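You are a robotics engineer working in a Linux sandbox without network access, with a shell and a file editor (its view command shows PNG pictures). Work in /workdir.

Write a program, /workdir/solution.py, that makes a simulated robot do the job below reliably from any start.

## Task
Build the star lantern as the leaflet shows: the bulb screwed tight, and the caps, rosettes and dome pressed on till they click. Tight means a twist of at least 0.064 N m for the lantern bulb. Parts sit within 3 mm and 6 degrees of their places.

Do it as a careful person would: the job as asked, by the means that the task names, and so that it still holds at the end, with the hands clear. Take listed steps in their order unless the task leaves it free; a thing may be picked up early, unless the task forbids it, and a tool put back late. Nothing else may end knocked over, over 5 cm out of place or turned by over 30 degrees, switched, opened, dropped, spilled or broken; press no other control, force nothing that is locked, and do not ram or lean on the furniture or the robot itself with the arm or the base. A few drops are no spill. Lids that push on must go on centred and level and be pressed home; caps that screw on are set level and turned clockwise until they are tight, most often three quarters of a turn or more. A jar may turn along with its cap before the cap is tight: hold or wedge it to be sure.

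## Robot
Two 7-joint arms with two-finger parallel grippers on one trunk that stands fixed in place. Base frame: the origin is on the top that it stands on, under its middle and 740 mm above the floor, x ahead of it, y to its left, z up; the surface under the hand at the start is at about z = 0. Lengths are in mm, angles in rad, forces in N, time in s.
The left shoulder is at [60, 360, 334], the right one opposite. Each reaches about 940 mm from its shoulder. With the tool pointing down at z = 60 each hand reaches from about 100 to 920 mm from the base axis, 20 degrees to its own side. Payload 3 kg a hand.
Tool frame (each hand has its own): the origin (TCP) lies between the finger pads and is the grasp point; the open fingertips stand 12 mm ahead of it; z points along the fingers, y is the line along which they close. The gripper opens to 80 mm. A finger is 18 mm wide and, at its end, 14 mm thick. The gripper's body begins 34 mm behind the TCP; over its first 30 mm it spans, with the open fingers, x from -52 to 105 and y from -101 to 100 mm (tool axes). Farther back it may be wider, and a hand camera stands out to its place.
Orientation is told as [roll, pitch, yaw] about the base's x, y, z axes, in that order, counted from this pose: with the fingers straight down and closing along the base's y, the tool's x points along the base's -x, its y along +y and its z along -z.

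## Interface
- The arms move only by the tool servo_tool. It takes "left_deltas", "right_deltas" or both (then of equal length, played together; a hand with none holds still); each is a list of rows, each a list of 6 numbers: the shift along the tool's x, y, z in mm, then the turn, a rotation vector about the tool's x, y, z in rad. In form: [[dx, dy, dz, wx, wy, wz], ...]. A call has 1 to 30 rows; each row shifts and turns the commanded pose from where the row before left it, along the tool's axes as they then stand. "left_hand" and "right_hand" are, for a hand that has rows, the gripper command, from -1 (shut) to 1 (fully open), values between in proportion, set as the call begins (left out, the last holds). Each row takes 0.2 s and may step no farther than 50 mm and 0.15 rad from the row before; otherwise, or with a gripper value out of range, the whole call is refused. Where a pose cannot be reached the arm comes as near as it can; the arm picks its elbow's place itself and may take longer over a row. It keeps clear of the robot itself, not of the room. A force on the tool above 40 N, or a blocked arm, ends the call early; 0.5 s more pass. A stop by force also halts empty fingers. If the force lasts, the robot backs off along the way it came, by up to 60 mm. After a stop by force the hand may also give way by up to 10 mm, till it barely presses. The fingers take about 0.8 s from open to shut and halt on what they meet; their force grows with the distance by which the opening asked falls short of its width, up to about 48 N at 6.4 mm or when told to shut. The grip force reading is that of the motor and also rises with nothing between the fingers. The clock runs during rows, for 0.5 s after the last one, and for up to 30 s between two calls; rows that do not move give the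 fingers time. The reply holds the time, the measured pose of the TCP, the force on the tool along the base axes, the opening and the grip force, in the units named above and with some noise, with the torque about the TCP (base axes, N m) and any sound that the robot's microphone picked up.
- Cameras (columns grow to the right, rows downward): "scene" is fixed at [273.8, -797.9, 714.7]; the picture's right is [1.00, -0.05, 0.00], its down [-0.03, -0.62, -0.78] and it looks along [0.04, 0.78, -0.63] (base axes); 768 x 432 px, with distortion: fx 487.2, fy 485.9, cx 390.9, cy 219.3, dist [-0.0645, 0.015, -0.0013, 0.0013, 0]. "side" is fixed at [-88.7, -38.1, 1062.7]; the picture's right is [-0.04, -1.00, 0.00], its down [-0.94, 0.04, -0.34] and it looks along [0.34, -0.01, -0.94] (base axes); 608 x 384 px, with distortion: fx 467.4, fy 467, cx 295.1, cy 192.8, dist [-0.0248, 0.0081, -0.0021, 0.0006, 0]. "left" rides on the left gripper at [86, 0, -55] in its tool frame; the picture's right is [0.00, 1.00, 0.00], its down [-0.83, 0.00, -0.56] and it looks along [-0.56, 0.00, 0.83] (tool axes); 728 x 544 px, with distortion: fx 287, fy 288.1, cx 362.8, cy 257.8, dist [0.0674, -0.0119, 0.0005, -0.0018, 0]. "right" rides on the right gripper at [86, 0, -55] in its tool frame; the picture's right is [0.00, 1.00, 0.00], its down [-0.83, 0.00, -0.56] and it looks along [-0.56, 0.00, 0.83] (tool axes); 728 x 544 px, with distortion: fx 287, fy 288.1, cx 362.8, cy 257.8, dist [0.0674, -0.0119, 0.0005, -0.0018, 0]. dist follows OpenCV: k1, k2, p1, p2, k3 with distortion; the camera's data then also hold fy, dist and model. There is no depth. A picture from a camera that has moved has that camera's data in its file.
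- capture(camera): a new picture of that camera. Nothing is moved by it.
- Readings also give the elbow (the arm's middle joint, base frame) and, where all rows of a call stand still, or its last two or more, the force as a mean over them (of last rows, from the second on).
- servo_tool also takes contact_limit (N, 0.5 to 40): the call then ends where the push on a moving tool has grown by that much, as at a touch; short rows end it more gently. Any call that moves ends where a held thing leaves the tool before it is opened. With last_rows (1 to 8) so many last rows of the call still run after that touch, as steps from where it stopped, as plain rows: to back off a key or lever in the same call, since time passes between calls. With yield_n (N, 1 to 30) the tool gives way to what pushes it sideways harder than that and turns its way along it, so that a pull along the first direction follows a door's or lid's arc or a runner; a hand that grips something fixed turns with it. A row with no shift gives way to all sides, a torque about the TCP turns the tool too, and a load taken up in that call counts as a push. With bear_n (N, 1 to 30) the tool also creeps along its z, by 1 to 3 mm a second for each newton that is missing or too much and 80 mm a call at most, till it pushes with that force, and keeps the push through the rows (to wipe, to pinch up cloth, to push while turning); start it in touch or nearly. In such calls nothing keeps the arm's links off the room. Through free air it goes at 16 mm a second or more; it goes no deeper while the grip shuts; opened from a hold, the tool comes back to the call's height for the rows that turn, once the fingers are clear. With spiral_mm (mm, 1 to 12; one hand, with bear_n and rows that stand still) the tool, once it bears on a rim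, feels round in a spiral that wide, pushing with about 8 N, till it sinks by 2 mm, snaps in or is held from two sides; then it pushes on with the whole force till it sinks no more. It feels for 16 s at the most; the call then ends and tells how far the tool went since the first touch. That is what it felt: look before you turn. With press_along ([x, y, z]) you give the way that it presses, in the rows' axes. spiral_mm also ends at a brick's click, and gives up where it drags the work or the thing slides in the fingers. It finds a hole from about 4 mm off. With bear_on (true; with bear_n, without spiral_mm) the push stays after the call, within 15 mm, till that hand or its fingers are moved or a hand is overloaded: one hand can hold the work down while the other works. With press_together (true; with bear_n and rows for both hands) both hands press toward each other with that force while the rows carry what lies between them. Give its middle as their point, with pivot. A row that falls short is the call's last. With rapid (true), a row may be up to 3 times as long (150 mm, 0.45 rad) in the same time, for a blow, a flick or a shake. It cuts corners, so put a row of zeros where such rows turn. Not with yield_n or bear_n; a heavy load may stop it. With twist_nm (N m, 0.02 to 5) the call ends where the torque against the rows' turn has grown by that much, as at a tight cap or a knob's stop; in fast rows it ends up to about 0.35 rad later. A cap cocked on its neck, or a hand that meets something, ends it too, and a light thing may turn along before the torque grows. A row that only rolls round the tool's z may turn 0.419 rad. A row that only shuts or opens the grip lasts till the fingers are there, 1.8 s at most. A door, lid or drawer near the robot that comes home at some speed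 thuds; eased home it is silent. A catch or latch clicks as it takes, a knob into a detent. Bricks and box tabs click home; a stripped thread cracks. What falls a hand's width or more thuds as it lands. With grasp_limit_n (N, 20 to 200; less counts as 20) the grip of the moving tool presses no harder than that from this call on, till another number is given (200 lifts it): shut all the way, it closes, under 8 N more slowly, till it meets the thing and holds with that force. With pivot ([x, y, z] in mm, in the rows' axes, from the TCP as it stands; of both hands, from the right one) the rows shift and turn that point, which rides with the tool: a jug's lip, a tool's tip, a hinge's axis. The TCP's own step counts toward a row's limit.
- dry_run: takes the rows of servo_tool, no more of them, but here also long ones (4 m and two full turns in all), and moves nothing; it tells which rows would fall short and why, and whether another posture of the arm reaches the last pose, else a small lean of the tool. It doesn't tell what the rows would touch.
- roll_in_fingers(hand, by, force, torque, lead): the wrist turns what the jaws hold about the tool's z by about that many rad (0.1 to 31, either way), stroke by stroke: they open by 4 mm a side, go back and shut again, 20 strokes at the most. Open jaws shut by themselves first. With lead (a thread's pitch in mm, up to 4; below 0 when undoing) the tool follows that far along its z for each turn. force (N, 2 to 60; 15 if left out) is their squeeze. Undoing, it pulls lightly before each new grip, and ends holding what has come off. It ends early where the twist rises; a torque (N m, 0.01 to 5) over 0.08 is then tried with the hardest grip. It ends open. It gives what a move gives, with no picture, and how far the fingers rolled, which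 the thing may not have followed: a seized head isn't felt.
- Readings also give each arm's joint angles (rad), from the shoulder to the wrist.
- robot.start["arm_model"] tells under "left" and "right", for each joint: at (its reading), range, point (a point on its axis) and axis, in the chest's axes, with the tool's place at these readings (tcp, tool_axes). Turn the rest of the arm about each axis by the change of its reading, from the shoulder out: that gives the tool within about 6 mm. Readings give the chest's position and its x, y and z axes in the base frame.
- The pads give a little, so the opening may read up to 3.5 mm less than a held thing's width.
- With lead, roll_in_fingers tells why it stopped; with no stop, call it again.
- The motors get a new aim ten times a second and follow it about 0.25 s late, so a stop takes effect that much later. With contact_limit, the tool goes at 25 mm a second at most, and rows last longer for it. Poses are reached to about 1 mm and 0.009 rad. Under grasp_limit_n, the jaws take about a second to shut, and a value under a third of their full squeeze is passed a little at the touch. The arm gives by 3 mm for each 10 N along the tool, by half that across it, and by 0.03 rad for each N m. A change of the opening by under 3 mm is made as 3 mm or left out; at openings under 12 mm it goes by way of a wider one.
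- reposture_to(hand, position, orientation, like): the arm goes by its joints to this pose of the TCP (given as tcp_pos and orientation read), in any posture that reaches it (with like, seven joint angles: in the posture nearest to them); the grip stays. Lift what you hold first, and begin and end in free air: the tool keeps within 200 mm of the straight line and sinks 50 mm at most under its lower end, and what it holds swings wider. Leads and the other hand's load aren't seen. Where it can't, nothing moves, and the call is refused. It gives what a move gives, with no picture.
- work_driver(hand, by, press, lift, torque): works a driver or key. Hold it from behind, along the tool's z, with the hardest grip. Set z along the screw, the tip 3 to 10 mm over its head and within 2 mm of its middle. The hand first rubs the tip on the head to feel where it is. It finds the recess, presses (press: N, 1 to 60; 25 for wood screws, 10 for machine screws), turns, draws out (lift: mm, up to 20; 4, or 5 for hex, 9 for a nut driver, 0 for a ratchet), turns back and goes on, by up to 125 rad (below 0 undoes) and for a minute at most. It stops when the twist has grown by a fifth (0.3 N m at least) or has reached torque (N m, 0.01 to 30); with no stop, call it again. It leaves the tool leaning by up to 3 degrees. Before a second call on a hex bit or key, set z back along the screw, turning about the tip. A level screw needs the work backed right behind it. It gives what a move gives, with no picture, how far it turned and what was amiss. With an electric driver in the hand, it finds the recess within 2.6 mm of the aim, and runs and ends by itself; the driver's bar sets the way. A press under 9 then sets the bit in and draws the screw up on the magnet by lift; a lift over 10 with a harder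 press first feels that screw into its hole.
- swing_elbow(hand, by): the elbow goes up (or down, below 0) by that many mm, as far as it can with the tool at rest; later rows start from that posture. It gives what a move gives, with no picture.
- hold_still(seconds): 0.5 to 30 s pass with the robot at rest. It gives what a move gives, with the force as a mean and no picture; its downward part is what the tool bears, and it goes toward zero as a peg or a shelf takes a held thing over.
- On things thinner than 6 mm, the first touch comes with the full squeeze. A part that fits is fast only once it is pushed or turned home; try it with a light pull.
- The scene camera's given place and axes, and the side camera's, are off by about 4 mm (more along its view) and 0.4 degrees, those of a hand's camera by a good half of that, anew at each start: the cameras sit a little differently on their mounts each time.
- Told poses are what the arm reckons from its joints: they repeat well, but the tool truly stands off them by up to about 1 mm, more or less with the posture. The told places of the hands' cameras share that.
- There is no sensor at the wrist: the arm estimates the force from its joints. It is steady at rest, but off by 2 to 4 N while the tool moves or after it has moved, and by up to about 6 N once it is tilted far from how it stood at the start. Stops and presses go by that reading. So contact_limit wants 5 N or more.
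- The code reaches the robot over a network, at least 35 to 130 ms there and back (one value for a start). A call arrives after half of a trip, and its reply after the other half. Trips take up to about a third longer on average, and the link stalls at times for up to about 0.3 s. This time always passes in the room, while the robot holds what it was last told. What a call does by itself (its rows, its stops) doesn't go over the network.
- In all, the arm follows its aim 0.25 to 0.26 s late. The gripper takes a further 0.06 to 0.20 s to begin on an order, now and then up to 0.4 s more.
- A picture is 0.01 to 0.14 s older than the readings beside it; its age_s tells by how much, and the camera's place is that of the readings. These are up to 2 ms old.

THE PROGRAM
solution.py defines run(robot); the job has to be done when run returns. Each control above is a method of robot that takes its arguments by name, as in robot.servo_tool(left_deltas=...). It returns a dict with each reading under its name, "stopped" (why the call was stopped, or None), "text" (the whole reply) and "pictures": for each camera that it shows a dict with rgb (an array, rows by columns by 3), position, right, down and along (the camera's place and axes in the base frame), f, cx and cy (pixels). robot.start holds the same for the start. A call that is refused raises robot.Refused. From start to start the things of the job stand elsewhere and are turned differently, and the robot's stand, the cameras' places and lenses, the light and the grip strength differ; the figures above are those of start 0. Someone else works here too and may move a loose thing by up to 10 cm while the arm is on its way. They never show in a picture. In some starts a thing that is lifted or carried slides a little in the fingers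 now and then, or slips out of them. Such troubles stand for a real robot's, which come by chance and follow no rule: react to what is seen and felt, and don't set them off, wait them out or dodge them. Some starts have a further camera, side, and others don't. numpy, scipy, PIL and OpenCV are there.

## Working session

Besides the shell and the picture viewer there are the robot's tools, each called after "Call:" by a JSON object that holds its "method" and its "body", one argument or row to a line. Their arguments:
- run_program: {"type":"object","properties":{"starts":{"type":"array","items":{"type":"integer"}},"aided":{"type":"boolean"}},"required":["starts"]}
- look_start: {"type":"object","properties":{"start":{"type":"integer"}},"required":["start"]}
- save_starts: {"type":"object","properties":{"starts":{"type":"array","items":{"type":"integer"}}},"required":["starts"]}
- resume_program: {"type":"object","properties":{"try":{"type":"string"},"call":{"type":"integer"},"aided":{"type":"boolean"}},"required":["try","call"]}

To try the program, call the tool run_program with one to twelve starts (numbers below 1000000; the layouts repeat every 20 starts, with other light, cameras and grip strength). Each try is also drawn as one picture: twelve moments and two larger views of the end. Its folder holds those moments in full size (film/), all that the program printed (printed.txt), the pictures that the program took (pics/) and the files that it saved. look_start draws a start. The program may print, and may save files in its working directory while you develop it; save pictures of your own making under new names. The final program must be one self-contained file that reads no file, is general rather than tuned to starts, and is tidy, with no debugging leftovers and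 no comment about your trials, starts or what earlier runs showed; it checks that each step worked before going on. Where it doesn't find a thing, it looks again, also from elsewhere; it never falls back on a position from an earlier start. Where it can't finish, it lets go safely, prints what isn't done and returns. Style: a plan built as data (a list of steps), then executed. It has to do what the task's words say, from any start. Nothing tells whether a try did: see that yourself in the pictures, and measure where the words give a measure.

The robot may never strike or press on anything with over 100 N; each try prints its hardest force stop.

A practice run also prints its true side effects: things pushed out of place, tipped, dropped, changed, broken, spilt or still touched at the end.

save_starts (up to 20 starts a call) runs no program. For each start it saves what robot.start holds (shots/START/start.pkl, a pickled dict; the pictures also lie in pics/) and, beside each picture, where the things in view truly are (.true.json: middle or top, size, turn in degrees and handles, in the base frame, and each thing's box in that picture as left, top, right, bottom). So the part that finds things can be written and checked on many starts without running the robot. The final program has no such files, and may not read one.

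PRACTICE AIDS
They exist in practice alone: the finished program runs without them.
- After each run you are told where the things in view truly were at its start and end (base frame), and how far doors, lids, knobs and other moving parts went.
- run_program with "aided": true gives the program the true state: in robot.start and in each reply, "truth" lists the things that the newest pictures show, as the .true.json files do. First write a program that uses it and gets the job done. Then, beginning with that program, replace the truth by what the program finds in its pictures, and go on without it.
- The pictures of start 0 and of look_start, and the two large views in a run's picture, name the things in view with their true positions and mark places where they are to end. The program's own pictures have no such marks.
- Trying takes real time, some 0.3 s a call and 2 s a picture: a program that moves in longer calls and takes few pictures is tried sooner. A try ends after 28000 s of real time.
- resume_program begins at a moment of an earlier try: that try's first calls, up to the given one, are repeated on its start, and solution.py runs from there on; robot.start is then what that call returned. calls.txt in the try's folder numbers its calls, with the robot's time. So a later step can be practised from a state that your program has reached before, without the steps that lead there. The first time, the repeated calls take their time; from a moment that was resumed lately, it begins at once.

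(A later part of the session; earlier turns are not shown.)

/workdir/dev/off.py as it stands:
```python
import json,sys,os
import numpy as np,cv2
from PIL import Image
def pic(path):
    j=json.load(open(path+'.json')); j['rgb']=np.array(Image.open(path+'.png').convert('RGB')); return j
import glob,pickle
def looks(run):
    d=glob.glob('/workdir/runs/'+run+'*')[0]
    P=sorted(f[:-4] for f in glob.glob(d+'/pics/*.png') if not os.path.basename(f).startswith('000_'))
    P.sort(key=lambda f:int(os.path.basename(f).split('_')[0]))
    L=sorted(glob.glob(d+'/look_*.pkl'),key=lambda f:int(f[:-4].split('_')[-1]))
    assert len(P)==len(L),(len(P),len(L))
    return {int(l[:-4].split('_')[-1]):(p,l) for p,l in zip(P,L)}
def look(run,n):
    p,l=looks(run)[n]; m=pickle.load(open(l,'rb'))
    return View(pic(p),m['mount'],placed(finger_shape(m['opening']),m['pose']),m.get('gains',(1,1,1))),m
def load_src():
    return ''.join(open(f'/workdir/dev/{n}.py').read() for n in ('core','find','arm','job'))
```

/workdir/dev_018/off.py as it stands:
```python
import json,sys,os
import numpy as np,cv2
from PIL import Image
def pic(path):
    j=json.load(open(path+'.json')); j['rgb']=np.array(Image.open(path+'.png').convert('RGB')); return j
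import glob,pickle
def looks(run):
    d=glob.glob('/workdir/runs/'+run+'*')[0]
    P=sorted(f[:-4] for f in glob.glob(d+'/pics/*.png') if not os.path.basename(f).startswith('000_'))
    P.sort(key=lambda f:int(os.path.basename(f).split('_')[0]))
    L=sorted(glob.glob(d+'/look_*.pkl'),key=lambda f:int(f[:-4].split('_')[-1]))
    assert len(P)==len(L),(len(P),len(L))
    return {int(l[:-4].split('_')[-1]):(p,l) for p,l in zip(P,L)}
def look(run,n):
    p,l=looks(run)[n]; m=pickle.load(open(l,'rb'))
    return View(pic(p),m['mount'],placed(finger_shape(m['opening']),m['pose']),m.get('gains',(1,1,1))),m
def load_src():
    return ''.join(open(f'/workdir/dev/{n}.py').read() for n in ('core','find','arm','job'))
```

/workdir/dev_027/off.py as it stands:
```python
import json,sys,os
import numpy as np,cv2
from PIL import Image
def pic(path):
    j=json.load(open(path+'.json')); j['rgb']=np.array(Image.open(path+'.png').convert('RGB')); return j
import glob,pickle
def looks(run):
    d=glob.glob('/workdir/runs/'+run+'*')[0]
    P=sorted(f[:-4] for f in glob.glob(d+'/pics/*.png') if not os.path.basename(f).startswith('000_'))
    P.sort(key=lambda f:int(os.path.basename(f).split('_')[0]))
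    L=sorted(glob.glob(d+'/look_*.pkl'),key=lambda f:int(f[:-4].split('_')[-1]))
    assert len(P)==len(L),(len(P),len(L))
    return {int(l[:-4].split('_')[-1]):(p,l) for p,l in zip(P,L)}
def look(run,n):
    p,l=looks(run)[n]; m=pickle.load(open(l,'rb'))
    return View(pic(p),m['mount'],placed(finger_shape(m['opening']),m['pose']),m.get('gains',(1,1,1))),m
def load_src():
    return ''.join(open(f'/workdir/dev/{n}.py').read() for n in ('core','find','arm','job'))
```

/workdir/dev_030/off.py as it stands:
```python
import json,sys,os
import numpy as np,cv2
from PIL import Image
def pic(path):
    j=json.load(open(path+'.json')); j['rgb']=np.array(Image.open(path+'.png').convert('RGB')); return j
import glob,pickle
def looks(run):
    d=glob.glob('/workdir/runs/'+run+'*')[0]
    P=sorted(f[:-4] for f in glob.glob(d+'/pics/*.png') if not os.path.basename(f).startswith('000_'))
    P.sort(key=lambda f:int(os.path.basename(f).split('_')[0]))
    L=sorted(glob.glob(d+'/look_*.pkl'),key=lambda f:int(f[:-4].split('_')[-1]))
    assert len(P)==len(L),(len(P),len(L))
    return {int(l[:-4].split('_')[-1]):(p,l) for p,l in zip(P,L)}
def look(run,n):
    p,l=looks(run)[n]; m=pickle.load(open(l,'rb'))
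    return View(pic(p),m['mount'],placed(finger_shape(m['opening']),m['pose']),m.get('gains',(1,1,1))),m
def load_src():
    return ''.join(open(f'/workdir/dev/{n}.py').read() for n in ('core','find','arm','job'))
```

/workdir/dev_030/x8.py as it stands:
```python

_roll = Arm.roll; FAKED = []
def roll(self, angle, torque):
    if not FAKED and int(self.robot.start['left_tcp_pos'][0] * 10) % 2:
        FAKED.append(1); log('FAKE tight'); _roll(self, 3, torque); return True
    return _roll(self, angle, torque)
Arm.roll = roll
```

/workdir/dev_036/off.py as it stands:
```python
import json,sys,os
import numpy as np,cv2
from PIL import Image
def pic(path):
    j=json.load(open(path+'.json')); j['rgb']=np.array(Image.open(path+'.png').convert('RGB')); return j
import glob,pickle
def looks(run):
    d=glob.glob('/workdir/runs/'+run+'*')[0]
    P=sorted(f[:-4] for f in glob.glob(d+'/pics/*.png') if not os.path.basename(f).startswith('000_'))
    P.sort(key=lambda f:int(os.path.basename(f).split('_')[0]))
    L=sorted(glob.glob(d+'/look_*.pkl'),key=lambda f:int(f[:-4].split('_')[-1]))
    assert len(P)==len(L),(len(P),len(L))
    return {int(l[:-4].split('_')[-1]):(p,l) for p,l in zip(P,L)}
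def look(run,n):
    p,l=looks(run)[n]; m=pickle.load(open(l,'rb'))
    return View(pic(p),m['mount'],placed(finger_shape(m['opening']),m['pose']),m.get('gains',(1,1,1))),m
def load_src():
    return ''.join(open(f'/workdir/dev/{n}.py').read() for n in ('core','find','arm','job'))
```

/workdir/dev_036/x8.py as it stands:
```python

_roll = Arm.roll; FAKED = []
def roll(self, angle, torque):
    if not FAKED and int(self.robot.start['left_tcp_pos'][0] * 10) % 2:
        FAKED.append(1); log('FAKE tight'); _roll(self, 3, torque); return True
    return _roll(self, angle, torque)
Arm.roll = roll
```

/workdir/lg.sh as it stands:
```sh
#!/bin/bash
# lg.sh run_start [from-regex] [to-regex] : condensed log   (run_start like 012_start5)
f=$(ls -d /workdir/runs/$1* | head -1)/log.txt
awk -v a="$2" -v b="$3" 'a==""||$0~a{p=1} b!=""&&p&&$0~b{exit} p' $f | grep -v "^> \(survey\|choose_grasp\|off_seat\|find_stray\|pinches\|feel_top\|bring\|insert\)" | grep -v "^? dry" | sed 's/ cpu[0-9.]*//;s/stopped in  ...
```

```bash
cd /workdir && cat pv.sh; ./pv.sh 039_start28 3 0.6 71 73 129 132 135 138 2>&1 | tail -3; ls runs/039_start28 | grep look_ | head -40 | tr '\n' ' '
```

```text
#!/bin/bash
# pv.sh run cols scale n n n ... -> tmp/v.png montage of looks
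cd /workdir; r=$1; c=$2; s=$3; shift 3
python3 - $r $c $s "$@" <<'P'
import sys; exec(open('/workdir/dev/off.py').read())
r,c,s,*ns=sys.argv[1:]; L=looks(r); c=int(c); s=float(s); ims=[]
for n in ns:
    im=cv2.imread(L[int(n)][0]+'.png'); im=cv2.resize(im,None,fx=s,fy=s,interpolation=cv2.INTER_CUBIC if s>1 else cv2.INTER_AREA)
    cv2.putText(im,n,(5,18),0,.6,(0,0,255),2); ims.append(im)
while len(ims)%c: ims.append(ims[0]*0)
cv2.imwrite('/workdir/tmp/v.png',np.vstack([np.hstack(ims[k:k+c]) for k in range(0,len(ims),c)]))
P
Traceback (most recent call last):
  File "<stdin>", line 4, in <module>
KeyError: 71
look_005.pkl look_006.pkl look_009.pkl look_010.pkl look_013.pkl look_016.pkl look_019.pkl look_022.pkl look_025.pkl look_028.pkl look_030.pkl look_032.pkl look_034.pkl look_037.pkl look_039.pkl look_043.pkl look_046.pkl look_054.pkl look_059.pkl look_062.pkl look_073.pkl look_075.pkl look_077.pkl look_079.pkl look_081.pkl look_083.pkl look_085.pkl look_087.pkl look_089.pkl look_091.pkl look_093.pkl look_098.pkl look_100.pkl look_102.pkl look_104.pkl look_106.pkl look_108.pkl look_110.pkl look_112.pkl look_114.pkl 
```

```bash
cd /workdir && ./pv.sh 039_start28 3 0.6 62 73 129 132 135 138
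```

```text
(no output)
```

View /workdir/tmp/v.png

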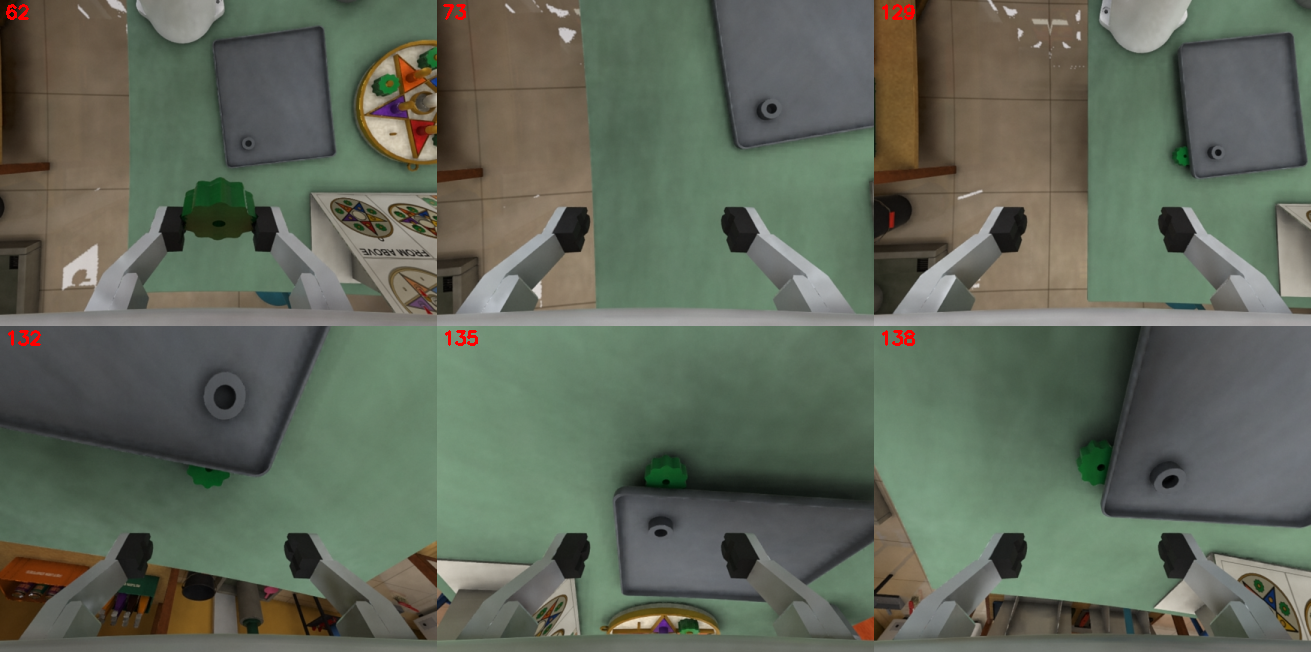

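```bash
cd /workdir; ./mk.sh "dev/x7.py dev/x8.py" && mkdir -p dev_041 && cp dev/{core,find,arm,job}.py dev_041/
```

```text
1645 solution.py
```

Call:
{"method": "run_program", "body": {
  "starts": [61,62,64,66,70,73]
}}

```text
start 61: the program ran to its end; ended at 1328 s after 793 calls; force stops 0; side effects: none; picture: runs/041_start61/film.png
truly, at the start (base frame, mm): lantern frame middle [331.0, -36.0, 22.0], turned -89.0 degrees; red star point middle [403.0, 227.0, 14.0], turned -91.0 degrees; yellow star point middle [253.0, 369.0, 14.0], turned -109.0 degrees; blue star point middle [422.0, 330.0, 14.0], turned -96.0 degrees; orange star point middle [242.0, 260.0, 14.0], turned -87.0 degrees; purple star point middle [337.0, 352.0, 14.0], turned -106.0 degrees; brass cap middle [277.0, -254.0, 13.0], turned -85.0 degrees; brass cap middle [230.0, -294.0, 13.0], turned -85.0 degrees; brass cap middle [281.0, -329.0, 13.0], turned -85.0 degrees; brass cap middle [238.0, -373.0, 13.0], turned -85.0 degrees; brass cap middle [291.0, -404.0, 13.0], turned -85.0 degrees; green rosette middle [411.0, -245.0, 14.0], turned -85.0 degrees; green rosette middle [420.0, -314.0, 14.0], turned -68.0 degrees; green rosette middle [342.0, -253.0, 14.0], turned -51.0 degrees; green rosette middle [346.0, -323.0, 14.0], turned -34.0 degrees; green rosette middle [355.0, -393.0, 14.0], turned -17.0 degrees
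truly, at the end (base frame, mm): lantern frame middle [331.0, -39.0, 22.0], turned -89.0 degrees; red star point middle [396.0, -38.0, 24.0], turned 2.0 degrees; yellow star point middle [344.0, 30.0, 24.0], turned 73.0 degrees; blue star point middle [264.0, 2.0, 24.0], turned 145.0 degrees; orange star point middle [266.0, -83.0, 24.0], turned -143.0 degrees; purple star point middle [347.0, -107.0, 24.0], turned -71.0 degrees; brass cap middle [381.0, -38.0, 43.0], turned -80.0 degrees; brass cap middle [277.0, -74.0, 43.0], turned -59.0 degrees; brass cap middle [275.0, -6.0, 43.0], turned -37.0 degrees; brass cap middle [342.0, -94.0, 43.0], turned -50.0 degrees; brass cap middle [340.0, 17.0, 43.0], turned -20.0 degrees; green rosette middle [391.0, 13.0, 24.0], turned -88.0 degrees; green rosette middle [295.0, 42.0, 24.0], turned -53.0 degrees; green rosette middle [237.0, -41.0, 24.0], turned -16.0 degrees; green rosette middle [393.0, -88.0, 24.0], turned -52.0 degrees; green rosette middle [298.0, -121.0, 24.0], turned 19.0 degrees
purple point: the purple point isn't where it was
cap 4: injected drop r95
rosette 5: injected drop r134
dome: injected drop r44
dome: injected drop r496
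The lantern is built.

start 62: the program ran to its end; ended at 1219 s after 740 calls; force stops 0; side effects: none; picture: runs/041_start62/film.png
truly, at the start (base frame, mm): lantern frame middle [341.0, 32.0, 22.0], turned -99.0 degrees; red star point middle [389.0, 271.0, 14.0], turned -82.0 degrees; yellow star point middle [219.0, 388.0, 14.0], turned -100.0 degrees; blue star point middle [392.0, 376.0, 14.0], turned -87.0 degrees; orange star point middle [225.0, 278.0, 14.0], turned -78.0 degrees; purple star point middle [305.0, 385.0, 14.0], turned -97.0 degrees; brass cap middle [253.0, -185.0, 13.0], turned -86.0 degrees; brass cap middle [205.0, -223.0, 13.0], turned -86.0 degrees; brass cap middle [255.0, -260.0, 13.0], turned -86.0 degrees; brass cap middle [210.0, -303.0, 13.0], turned -86.0 degrees; brass cap middle [262.0, -335.0, 13.0], turned -86.0 degrees; green rosette middle [388.0, -180.0, 14.0], turned -86.0 degrees; green rosette middle [394.0, -249.0, 14.0], turned -69.0 degrees; green rosette middle [318.0, -186.0, 14.0], turned -52.0 degrees; green rosette middle [320.0, -256.0, 14.0], turned -35.0 degrees; green rosette middle [327.0, -326.0, 14.0], turned -18.0 degrees
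truly, at the end (base frame, mm): lantern frame middle [339.0, 31.0, 22.0], turned -98.0 degrees; red star point middle [403.0, 21.0, 24.0], turned -8.0 degrees; yellow star point middle [363.0, 97.0, 24.0], turned 64.0 degrees; blue star point middle [280.0, 82.0, 24.0], turned 136.0 degrees; orange star point middle [267.0, -2.0, 24.0], turned -152.0 degrees; purple star point middle [343.0, -39.0, 24.0], turned -80.0 degrees; brass cap middle [388.0, 24.0, 43.0], turned -82.0 degrees; brass cap middle [280.0, 6.0, 43.0], turned -71.0 degrees; brass cap middle [357.0, 85.0, 43.0], turned -42.0 degrees; brass cap middle [341.0, -25.0, 43.0], turned -123.0 degrees; brass cap middle [290.0, 73.0, 43.0], turned -28.0 degrees; green rosette middle [407.0, 72.0, 24.0], turned -27.0 degrees; green rosette middle [317.0, 117.0, 24.0], turned -134.0 degrees; green rosette middle [293.0, -44.0, 24.0], turned -170.0 degrees; green rosette middle [246.0, 45.0, 24.0], turned 10.0 degrees; green rosette middle [393.0, -28.0, 24.0], turned -27.0 degrees
rosette 2: injected drop r83
rosette 3: injected drop r141
dome: injected drop r119
dome: the fingers didn't close on the dome
dome: injected drop r194
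The lantern is built.

start 64: the program ran to its end; ended at 1473 s after 724 calls; force stops 0; side effects: none; picture: runs/041_start64/film.png
truly, at the start (base frame, mm): lantern frame middle [293.0, -8.0, 22.0], turned -175.0 degrees; red star point middle [404.0, 254.0, 14.0], turned -84.0 degrees; yellow star point middle [239.0, 376.0, 14.0], turned -102.0 degrees; blue star point middle [411.0, 358.0, 14.0], turned -89.0 degrees; orange star point middle [241.0, 266.0, 14.0], turned -80.0 degrees; purple star point middle [324.0, 370.0, 14.0], turned -99.0 degrees; brass cap middle [285.0, -235.0, 13.0], turned -90.0 degrees; brass cap middle [235.0, -270.0, 13.0], turned -90.0 degrees; brass cap middle [282.0, -310.0, 13.0], turned -90.0 degrees; brass cap middle [235.0, -350.0, 13.0], turned -90.0 degrees; brass cap middle [285.0, -385.0, 13.0], turned -90.0 degrees; green rosette middle [420.0, -238.0, 14.0], turned -90.0 degrees; green rosette middle [422.0, -308.0, 14.0], turned -73.0 degrees; green rosette middle [350.0, -240.0, 14.0], turned -56.0 degrees; green rosette middle [348.0, -310.0, 14.0], turned -39.0 degrees; green rosette middle [350.0, -380.0, 14.0], turned -22.0 degrees
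truly, at the end (base frame, mm): lantern frame middle [293.0, -10.0, 22.0], turned -175.0 degrees; red star point middle [298.0, -74.0, 24.0], turned -85.0 degrees; yellow star point middle [362.0, -18.0, 24.0], turned -13.0 degrees; blue star point middle [330.0, 61.0, 24.0], turned 58.0 degrees; orange star point middle [245.0, 53.0, 24.0], turned 131.0 degrees; purple star point middle [225.0, -28.0, 24.0], turned -157.0 degrees; brass cap middle [327.0, -129.0, 9.0], turned -120.0 degrees; brass cap middle [235.0, -270.0, 13.0], turned -90.0 degrees; brass cap middle [282.0, -310.0, 13.0], turned -90.0 degrees; brass cap middle [235.0, -350.0, 13.0], turned -90.0 degrees; brass cap middle [285.0, -385.0, 13.0], turned -90.0 degrees; green rosette middle [420.0, -238.0, 14.0], turned -90.0 degrees; green rosette middle [422.0, -308.0, 14.0], turned -73.0 degrees; green rosette middle [350.0, -240.0, 14.0], turned -56.0 degrees; green rosette middle [348.0, -310.0, 14.0], turned -39.0 degrees; green rosette middle [350.0, -380.0, 14.0], turned -22.0 degrees
purple point: injected drop r172
orange point: injected drop r119
cap 1: injected drop r91
cap 1: the cap can't be gripped where it is
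cap 1: the cap can't be gripped where it is
cap 1: the cap can't be gripped where it is
cap 1: the cap can't be gripped where it is
cap 1: the cap can't be gripped where it is
cap 1: the cap can't be gripped where it is
cap 1: the cap can't be gripped where it is
cap 1: the cap can't be gripped where it is
cap 1: the cap can't be gripped where it is
cap 1: the cap can't be gripped where it is
cap 1: the cap can't be gripped where it is
cap 1: the cap can't be gripped where it is
cap 1: the cap can't be gripped where it is
cap 1: the cap can't be gripped where it is
cap 1: the cap can't be gripped where it is
cap 1: the cap can't be gripped where it is
cap 1: the cap can't be gripped where it is
cap 1: the cap can't be gripped where it is
cap 1: the cap can't be gripped where it is
cap 1: the cap can't be gripped where it is
cap 1: the cap can't be gripped where it is
Not done: cap 1, cap 2, cap 3, cap 4, cap 5, rosette 1, rosette 2, rosette 3, rosette 4, rosette 5, dome

start 66: the program ran to its end; ended at 1430 s after 834 calls; force stops 0; side effects: none; picture: runs/041_start66/film.png
truly, at the start (base frame, mm): lantern frame middle [307.0, -35.0, 22.0], turned -85.0 degrees; red star point middle [395.0, 244.0, 14.0], turned -86.0 degrees; yellow star point middle [232.0, 371.0, 14.0], turned -104.0 degrees; blue star point middle [404.0, 349.0, 14.0], turned -91.0 degrees; orange star point middle [231.0, 261.0, 14.0], turned -82.0 degrees; purple star point middle [317.0, 362.0, 14.0], turned -101.0 degrees; brass cap middle [275.0, -239.0, 13.0], turned -90.0 degrees; brass cap middle [225.0, -274.0, 13.0], turned -90.0 degrees; brass cap middle [273.0, -314.0, 13.0], turned -90.0 degrees; brass cap middle [226.0, -354.0, 13.0], turned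 -90.0 degrees; brass cap middle [276.0, -389.0, 13.0], turned -90.0 degrees; green rosette middle [410.0, -241.0, 14.0], turned -90.0 degrees; green rosette middle [413.0, -311.0, 14.0], turned -73.0 degrees; green rosette middle [340.0, -243.0, 14.0], turned -56.0 degrees; green rosette middle [339.0, -313.0, 14.0], turned -39.0 degrees; green rosette middle [341.0, -383.0, 14.0], turned -22.0 degrees
truly, at the end (base frame, mm): lantern frame middle [307.0, -38.0, 22.0], turned -86.0 degrees; red star point middle [372.0, -34.0, 24.0], turned 4.0 degrees; yellow star point middle [318.0, 32.0, 24.0], turned 76.0 degrees; blue star point middle [238.0, 1.0, 24.0], turned 148.0 degrees; orange star point middle [243.0, -84.0, 24.0], turned -141.0 degrees; purple star point middle [326.0, -105.0, 24.0], turned -68.0 degrees; brass cap middle [357.0, -35.0, 43.0], turned -94.0 degrees; brass cap middle [254.0, -75.0, 43.0], turned -56.0 degrees; brass cap middle [250.0, -7.0, 43.0], turned -46.0 degrees; brass cap middle [320.0, -92.0, 43.0], turned -69.0 degrees; brass cap middle [313.0, 18.0, 43.0], turned -19.0 degrees; green rosette middle [365.0, 17.0, 24.0], turned -86.0 degrees; green rosette middle [267.0, 42.0, 24.0], turned 97.0 degrees; green rosette middle [213.0, -43.0, 24.0], turned -14.0 degrees; green rosette middle [277.0, -121.0, 24.0], turned -50.0 degrees; green rosette middle [371.0, -84.0, 24.0], turned 93.0 degrees
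purple point: injected drop r34
yellow point: injected drop r304
cap 5: injected drop r166
rosette 2: injected drop r86
dome: injected drop r28
dome: injected drop r56
The lantern is built.

start 70: the program ran to its end; ended at 1604 s after 928 calls; force stops 0; side effects: none; picture: runs/041_start70/film.png
truly, at the start (base frame, mm): lantern frame middle [321.0, -27.0, 22.0], turned -83.0 degrees; red star point middle [384.0, 205.0, 14.0], turned -98.0 degrees; yellow star point middle [252.0, 363.0, 14.0], turned -116.0 degrees; blue star point middle [415.0, 305.0, 14.0], turned -103.0 degrees; orange star point middle [228.0, 255.0, 14.0], turned -94.0 degrees; purple star point middle [334.0, 336.0, 14.0], turned -113.0 degrees; brass cap middle [272.0, -240.0, 13.0], turned -89.0 degrees; brass cap middle [223.0, -277.0, 13.0], turned -89.0 degrees; brass cap middle [271.0, -315.0, 13.0], turned -89.0 degrees; brass cap middle [225.0, -356.0, 13.0], turned -89.0 degrees; brass cap middle [276.0, -390.0, 13.0], turned -89.0 degrees; green rosette middle [407.0, -240.0, 14.0], turned -89.0 degrees; green rosette middle [411.0, -310.0, 14.0], turned -72.0 degrees; green rosette middle [337.0, -244.0, 14.0], turned -55.0 degrees; green rosette middle [337.0, -314.0, 14.0], turned -38.0 degrees; green rosette middle [340.0, -384.0, 14.0], turned -21.0 degrees
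truly, at the end (base frame, mm): lantern frame middle [321.0, -28.0, 22.0], turned -84.0 degrees; red star point middle [384.0, -20.0, 24.0], turned 7.0 degrees; yellow star point middle [328.0, 42.0, 24.0], turned 79.0 degrees; blue star point middle [249.0, 7.0, 24.0], turned 150.0 degrees; orange star point middle [259.0, -78.0, 24.0], turned -138.0 degrees; purple star point middle [343.0, -95.0, 24.0], turned -65.0 degrees; brass cap middle [370.0, -22.0, 43.0], turned -79.0 degrees; brass cap middle [270.0, -68.0, 43.0], turned -51.0 degrees; brass cap middle [262.0, 0.0, 43.0], turned -42.0 degrees; brass cap middle [336.0, -81.0, 43.0], turned -62.0 degrees; brass cap middle [324.0, 28.0, 43.0], turned -16.0 degrees; green rosette middle [376.0, 29.0, 24.0], turned -83.0 degrees; green rosette middle [277.0, 50.0, 24.0], turned -48.0 degrees; green rosette middle [227.0, -38.0, 24.0], turned 25.0 degrees; green rosette middle [387.0, -71.0, 24.0], turned 25.0 degrees; green rosette middle [295.0, -113.0, 24.0], turned -84.0 degrees
cap 3: injected drop r198
cap 4: injected drop r200
cap 5: injected drop r88
rosette 3: injected drop r117
rosette 4: injected drop r123
dome: injected drop r91
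dome: the fingers didn't close on the dome
dome: injected drop r125
The lantern is built.

start 73: the program ran to its end; ended at 1636 s after 947 calls; force stops 0; side effects: none; picture: runs/041_start73/film.png
truly, at the start (base frame, mm): lantern frame middle [305.0, -25.0, 22.0], turned -86.0 degrees; red star point middle [412.0, 245.0, 14.0], turned -78.0 degrees; yellow star point middle [234.0, 349.0, 14.0], turned -96.0 degrees; blue star point middle [408.0, 349.0, 14.0], turned -83.0 degrees; orange star point middle [248.0, 240.0, 14.0], turned -74.0 degrees; purple star point middle [320.0, 352.0, 14.0], turned -93.0 degrees; brass cap middle [263.0, -229.0, 13.0], turned -88.0 degrees; brass cap middle [214.0, -265.0, 13.0], turned -88.0 degrees; brass cap middle [262.0, -304.0, 13.0], turned -88.0 degrees; brass cap middle [216.0, -345.0, 13.0], turned -88.0 degrees; brass cap middle [267.0, -379.0, 13.0], turned -88.0 degrees; green rosette middle [398.0, -228.0, 14.0], turned -88.0 degrees; green rosette middle [402.0, -298.0, 14.0], turned -71.0 degrees; green rosette middle [328.0, -232.0, 14.0], turned -54.0 degrees; green rosette middle [328.0, -302.0, 14.0], turned -37.0 degrees; green rosette middle [332.0, -372.0, 14.0], turned -20.0 degrees
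truly, at the end (base frame, mm): lantern frame middle [303.0, -25.0, 22.0], turned -86.0 degrees; red star point middle [367.0, -21.0, 24.0], turned 4.0 degrees; yellow star point middle [312.0, 44.0, 24.0], turned 77.0 degrees; blue star point middle [234.0, 11.0, 24.0], turned 149.0 degrees; orange star point middle [240.0, -74.0, 24.0], turned -139.0 degrees; purple star point middle [323.0, -93.0, 24.0], turned -68.0 degrees; brass cap middle [309.0, 30.0, 43.0], turned -110.0 degrees; brass cap middle [251.0, -64.0, 43.0], turned -112.0 degrees; brass cap middle [353.0, -21.0, 43.0], turned -59.0 degrees; brass cap middle [317.0, -80.0, 43.0], turned -98.0 degrees; brass cap middle [245.0, 4.0, 43.0], turned -26.0 degrees; green rosette middle [360.0, 30.0, 24.0], turned -86.0 degrees; green rosette middle [262.0, 54.0, 24.0], turned -169.0 degrees; green rosette middle [209.0, -33.0, 24.0], turned -13.0 degrees; green rosette middle [275.0, -110.0, 24.0], turned -50.0 degrees; green rosette middle [368.0, -71.0, 24.0], turned -158.0 degrees
cap 1: injected drop r65
cap 3: the cap isn't where it was
cap 4: injected drop r126
rosette 2: injected drop r29
rosette 5: injected drop r131
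rosette 5: the fingers met something beside the rosette
dome: injected drop r38
dome: injected drop r117
The lantern is built.
```

```bash
cd /workdir; grep -c leant runs/041*/log.txt; ./lg.sh 041_start64 "DROP cap" | grep -v "^~" | sed 's/ E\[.*J\[[^]]*\]//' | cut -c1-170 | head -40; ls runs/041_start64 | grep search_ | head -5
```

```text
runs/041_start61/log.txt:0
runs/041_start62/log.txt:0
runs/041_start64/log.txt:0
runs/041_start66/log.txt:0
runs/041_start70/log.txt:0
runs/041_start73/log.txt:0
DROP cap 1 [297.64 -91.63 79.54] r91
. #424 849.1 r [297.1 -91.8 79.5 0.96 0.21] w38.8 g0.0 F[-2.4 -0.6 -2.1] 
. #425 851.2 r [297.5 -91.9 139.7 0.96 0.21] w38.8 g0.1 F[-1.5 -2.4 -2.5] 
. #427 853.8 r [331.1 -53.7 169.4 0.85 0.6] w79.6 g0.1 F[-0.7 0.1 0.1] 
. #428 854.8 r [330.8 -53.8 169.4 0.85 0.6] w79.6 g0.0 F[-1.1 0.3 0.3] right hand out of reach, approached as far as the arm can: row 1
. #431 859.5 r [327.8 -128.4 97.4 -0.78 -0.] w79.6 g0.1 F[-1.4 0.2 0.5] 
. #434 865.8 r [328.4 -129. 97.1 2.21 -0.] w79.6 g0.0 F[-2.6 -0.3 -0.7] 
. #437 869.7 r [327.9 -129.1 97.6 0.71 0.] w79.6 g0.0 F[-2.9 -1.5 -2.3] 
SEARCH cap [327.78 -128.61] True true None
< find_stray [327.31 -128.2 9.16] tilt 169
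> rescue cap
< pinches 0
! SETBACK rescue the cap can't be gripped where it is
. #439 880.1 r [327.9 -129.1 97.6 0.71 0.] w79.6 g0.0 F[-2.9 -1.4 -2.3] 
. #440 882.1 r [327.6 -128.8 157.4 0.71 0.] w79.6 g0.1 F[-3.5 -0.2 -3.4] 
. #442 884.5 r [365.4 -96.1 169.9 0.71 0.6] w79.6 g0.0 F[-2.3 -1.6 -2.] 
. #445 888.9 r [328. -129.1 97. -0.79 -0.] w79.6 g0.0 F[-3.6 0.9 0.7] 
. #448 895.2 r [327.9 -128.9 96.7 2.21 -0.] w79.6 g0.2 F[-2.9 -0.6 -1.9] 
. #451 899.2 r [327.9 -129.5 97.2 0.71 -0.] w79.6 g0.1 F[-1.3 -0.3 -1.4] 
SEARCH cap [327.71 -129.27] True true None
< find_stray [327.22 -128.14 8.96] tilt 168
> rescue cap
< pinches 0
! SETBACK rescue the cap can't be gripped where it is
. #453 909.6 r [327.8 -129.5 97.1 0.71 -0.] w79.6 g0.1 F[-1.3 -0.3 -1.4] 
. #454 911.7 r [327.3 -129.1 157.5 0.71 -0.] w79.6 g0.1 F[-2.3 0.4 -3.1] 
. #456 914.0 r [365.8 -97.3 169.4 0.71 0.6] w79.6 g0.0 F[-2.1 -1. 0.4] 
. #459 918.4 r [327.6 -129. 97.6 -0.79 -0.] w79.6 g0.1 F[-0.5 -0.7 0.9] 
. #462 924.7 r [328. -129. 96.8 2.21 0.] w79.6 g0.1 F[-2.1 -0.3 -0.5] 
. #465 928.6 r [327.7 -129. 97.2 0.71 0.] w79.6 g0.1 F[-2.5 -0.7 0.2] 
SEARCH cap [327.95 -129.31] True true None
< find_stray [327.3 -128.06 9.08] tilt 169
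> rescue cap
< pinches 0
! SETBACK rescue the cap can't be gripped where it is
. #467 939.0 r [327.7 -129. 97.2 0.71 0.] w79.6 g0.0 F[-2.4 -0.7 0.2] 
. #468 941.0 r [327.5 -128.6 157.2 0.71 -0.] w79.6 g0.1 F[-3.1 -1.1 -1.7] 
. #470 943.4 r [365.9 -96.8 169.9 0.71 0.6] w79.6 g0.1 F[-2.5 0.1 0.3] 
. #473 947.9 r [328.1 -129.6 96.9 -0.79 -0.] w79.6 g0.0 F[-1.6 0.6 -1.1] 
. #476 954.2 r [328.6 -129.8 96.8 2.21 -0.] w79.6 g0.1 F[-3.2 0.5 -1.9] 
search_147.pkl
search_173.pkl
search_199.pkl
search_291.pkl
search_317.pkl
```

```bash
cd /workdir && ./pv.sh 041_start64 2 0.9 429 432 435 438
```

```text
(no output)
```

View /workdir/tmp/v.png

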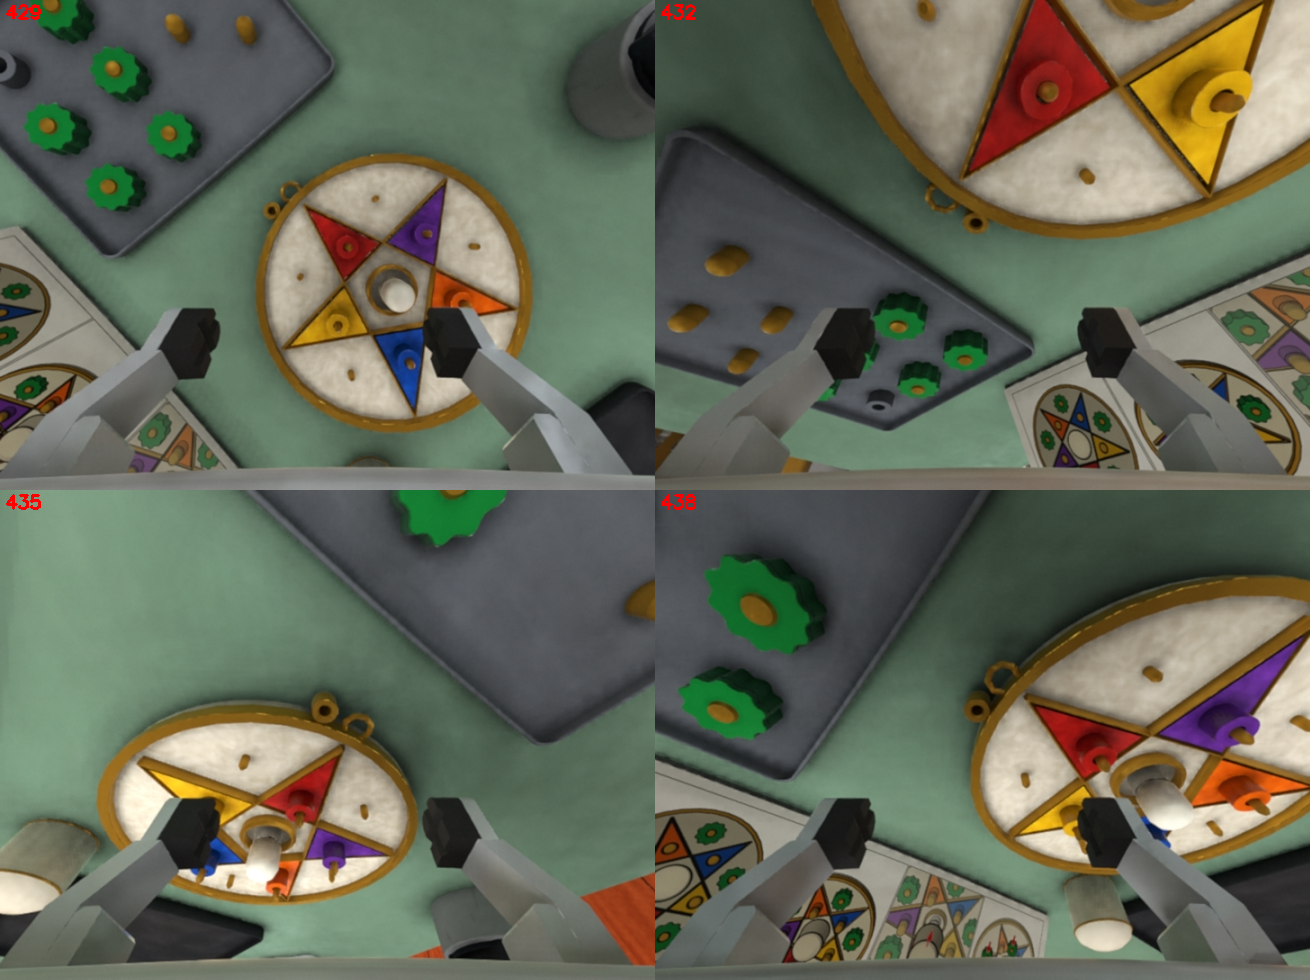

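```bash
cd /workdir && for s in 62 70; do echo == $s; ./lg.sh 041_start$s "DROP dome" | grep -v "^~" | sed 's/ E\[.*J\[[^]]*\]//' | grep -B8 -A3 "didn't close" | cut -c1-150; grep -h "< find_stray\|< pinches" <(./lg.sh 041_start$s "DROP dome") | cut -c1-100; done; for s in 61 66 73; do echo == $s;  grep -h "< find_stray\|< pinches\|DROP" <(./lg.sh 041_start$s "DROP dome") | cut -c1-70; done
```

```text
== 62
SEARCH dome [476.66 79.41] True true None
< find_stray [473.96 84.51 29.87] tilt 90
> rescue dome
< pinches 437 3.2 [470.7 82.12 33.86 0.5 -0.] w54; 3.2 [470.7 82.12 33.87 0.5 -0.] w54;
. #605 966.1 l [470. 82. 74.9 0.49 0.01] w62.1 g0.2 F[1.4 -0.7 -0.3] 
. #606 967.1 l [471.2 82. 74.9 0.5 -0.] w62.1 g0.1 F[1.2 0.1 -1.] 
. #607 971.2 l [470.7 82.2 33.5 0.5 -0.] w62.1 g0.0 F[0.5 -0.7 -0.7] 
. #608 974.0 l [470.8 81.9 35.5 0.5 -0.] w37.4 g19.7 F[0. 0.3 4.7] 
! SETBACK rescue the fingers didn't close on the dome
. #609 975.8 l [470.7 82.1 35.5 0.5 0.] w48.4 g0.1 F[-0.2 0.2 0.4] 
. #610 977.7 l [470.1 81.9 93.8 0.5 0.] w48.4 g0.0 F[1.7 -0.3 -1.2] 
. #612 982.6 l [512.1 54.1 169.6 -0.59 0.6] w80.1 g0.1 F[-1.4 -1.4 0.7] 
< find_stray [473.96 84.51 29.87] tilt 90
< pinches 437 3.2 [470.7 82.12 33.86 0.5 -0.] w54; 3.2 [470.7 82.12 33.87 0.5 -0.] w54;
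< find_stray [480.05 77.77 27.09] tilt 179
< pinches 677 3.3 [477.27 79.45 49.86 -0.6 -0.42] w55; 3.3 [476.6 79.91 51.69 -0.6 -0.42] w55;
< find_stray [340.34 512.2 29.61] tilt 90
< pinches 4565 1.5 [328.26 505.86 29.61 0.48 -0.] w55; 1.5 [336.8 510.34 29.61 0.48 -0.] w54;
< find_stray [423.28 582.9 27.18] tilt 1
< find_stray [373.29 261.94 31.75] tilt 2
== 70
SEARCH dome [496.61 219.08] True true None
< find_stray [494.53 201.81 29.45] tilt 90
> rescue dome
< pinches 1170 3.0 [493.61 202.2 33.36 0.18 -0.21] w54; 3.0 [493.61 202.2 33.36 0.18 -0.21] w54;
. #744 1246.4 l [485.4 201.2 75.6 0.18 -0.2] w62.1 g0.0 F[-1.3 2.3 0.7] 
. #745 1247.4 l [485.6 200.9 73.2 0.18 -0.2] w62.1 g0.0 F[0.4 0.5 -0.3] 
. #746 1251.5 l [493.5 202.3 33.4 0.18 -0.2] w62.1 g0.1 F[-1.2 -1.6 -0.3] 
. #747 1254.5 l [493.4 202.1 33.7 0.18 -0.22] w39.3 g20.6 F[-1.4 1.5 -0.6] 
! SETBACK rescue the fingers didn't close on the dome
. #748 1255.9 l [493.4 202.1 33.6 0.18 -0.22] w50.4 g0.1 F[-1.3 1.2 -0.7] 
. #749 1257.6 l [493.3 202.4 93.4 0.18 -0.22] w50.4 g0.1 F[0. 2.4 -0.7] 
. #751 1262.9 l [540.9 184.4 169.8 -0.35 0.6] w80.0 g0.1 F[0.8 1.3 -1.2] 
< find_stray [494.53 201.81 29.45] tilt 90
< pinches 1170 3.0 [493.61 202.2 33.36 0.18 -0.21] w54; 3.0 [493.61 202.2 33.36 0.18 -0.21] w54;
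< find_stray [505.05 218.07 28.58] tilt 172
< pinches 1138 3.7 [503.87 220.15 54.65 -0.64 -0.42] w55; 3.7 [500.95 222.34 53.02 -0.64 -0.42] w55;
< find_stray [529.91 363.69 28.57] tilt 90
< pinches 4436 0.7 [528.29 363.59 32.22 0.06 -0.42] w54; 0.7 [516.28 362.91 28.57 0.06 -0.42] w56;
< find_stray [613.19 371.36 26.91] tilt 0
< find_stray [461.23 42.77 27.77] tilt 179
< pinches 1818 3.2 [460.05 44.19 47.8 -0.77 -0.42] w55; 3.2 [458.74 44.49 50.54 -0.51 -0.42] w55;
< find_stray [510.92 400.79 29.59] tilt 90
< pinches 4591 0.7 [497.31 399.7 29.59 0.08 -0.42] w56; 0.7 [509.3 400.66 33.25 0.08 -0.42] w54;
< find_stray [429.36 462.43 26.88] tilt 0
== 61
DROP dome [355.5 -6.17 107.42] r44
< find_stray [420.87 118.66 28.32] tilt 179
< pinches 4031 3.3 [419.31 119.77 48.35 -0.41 -0.42] w55; 3.3 [419.82 
< find_stray [532.27 391.02 29.24] tilt 90
< pinches 4346 0.7 [514.99 390.1 27.61 0.05 -0.42] w56; 0.7 [513.36 39
< find_stray [460.67 460.37 26.98] tilt 0
DROP dome [455.72 440.16 108.09] r496
< find_stray [458.44 452.28 27.11] tilt 1
== 66
DROP dome [314.42 -13.89 106.82] r28
< find_stray [399.36 142.74 33.53] tilt 115
< pinches 2106 1.8 [402.55 140.96 35.16 -0.51 -0.42] w54; 1.8 [399.36 
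< find_stray [526.02 350.37 27.] tilt 0
DROP dome [327.63 10.9 106.75] r56
< find_stray [364.63 18.95 41.76] tilt 1
< pinches 3120 0.5 [364.52 19.15 59.41 -0.73 -0.] w56; 0.5 [364.63 18.
< find_stray [420.6 119.87 27.02] tilt 0
== 73
DROP dome [320.89 3.84 106.58] r38
< find_stray [358.63 28.94 41.31] tilt 0
< pinches 2639 0.6 [358.63 28.94 54.96 -1.01 -0.] w56; 0.6 [358.63 28.
< find_stray [421.19 129.12 27.07] tilt 1
DROP dome [370.79 64.91 106.61] r117
< find_stray [458.44 153.94 27.4] tilt 178
< pinches 1110 3.3 [459.2 154.47 51.79 -0.35 -0.42] w55; 3.3 [458.44 1
< find_stray [509.99 364.18 29.47] tilt 90
< pinches 4471 0.7 [496.34 363.99 29.47 0.01 -0.42] w55; 0.7 [492.68 3
< find_stray [499.58 459.28 26.94] tilt 0
```

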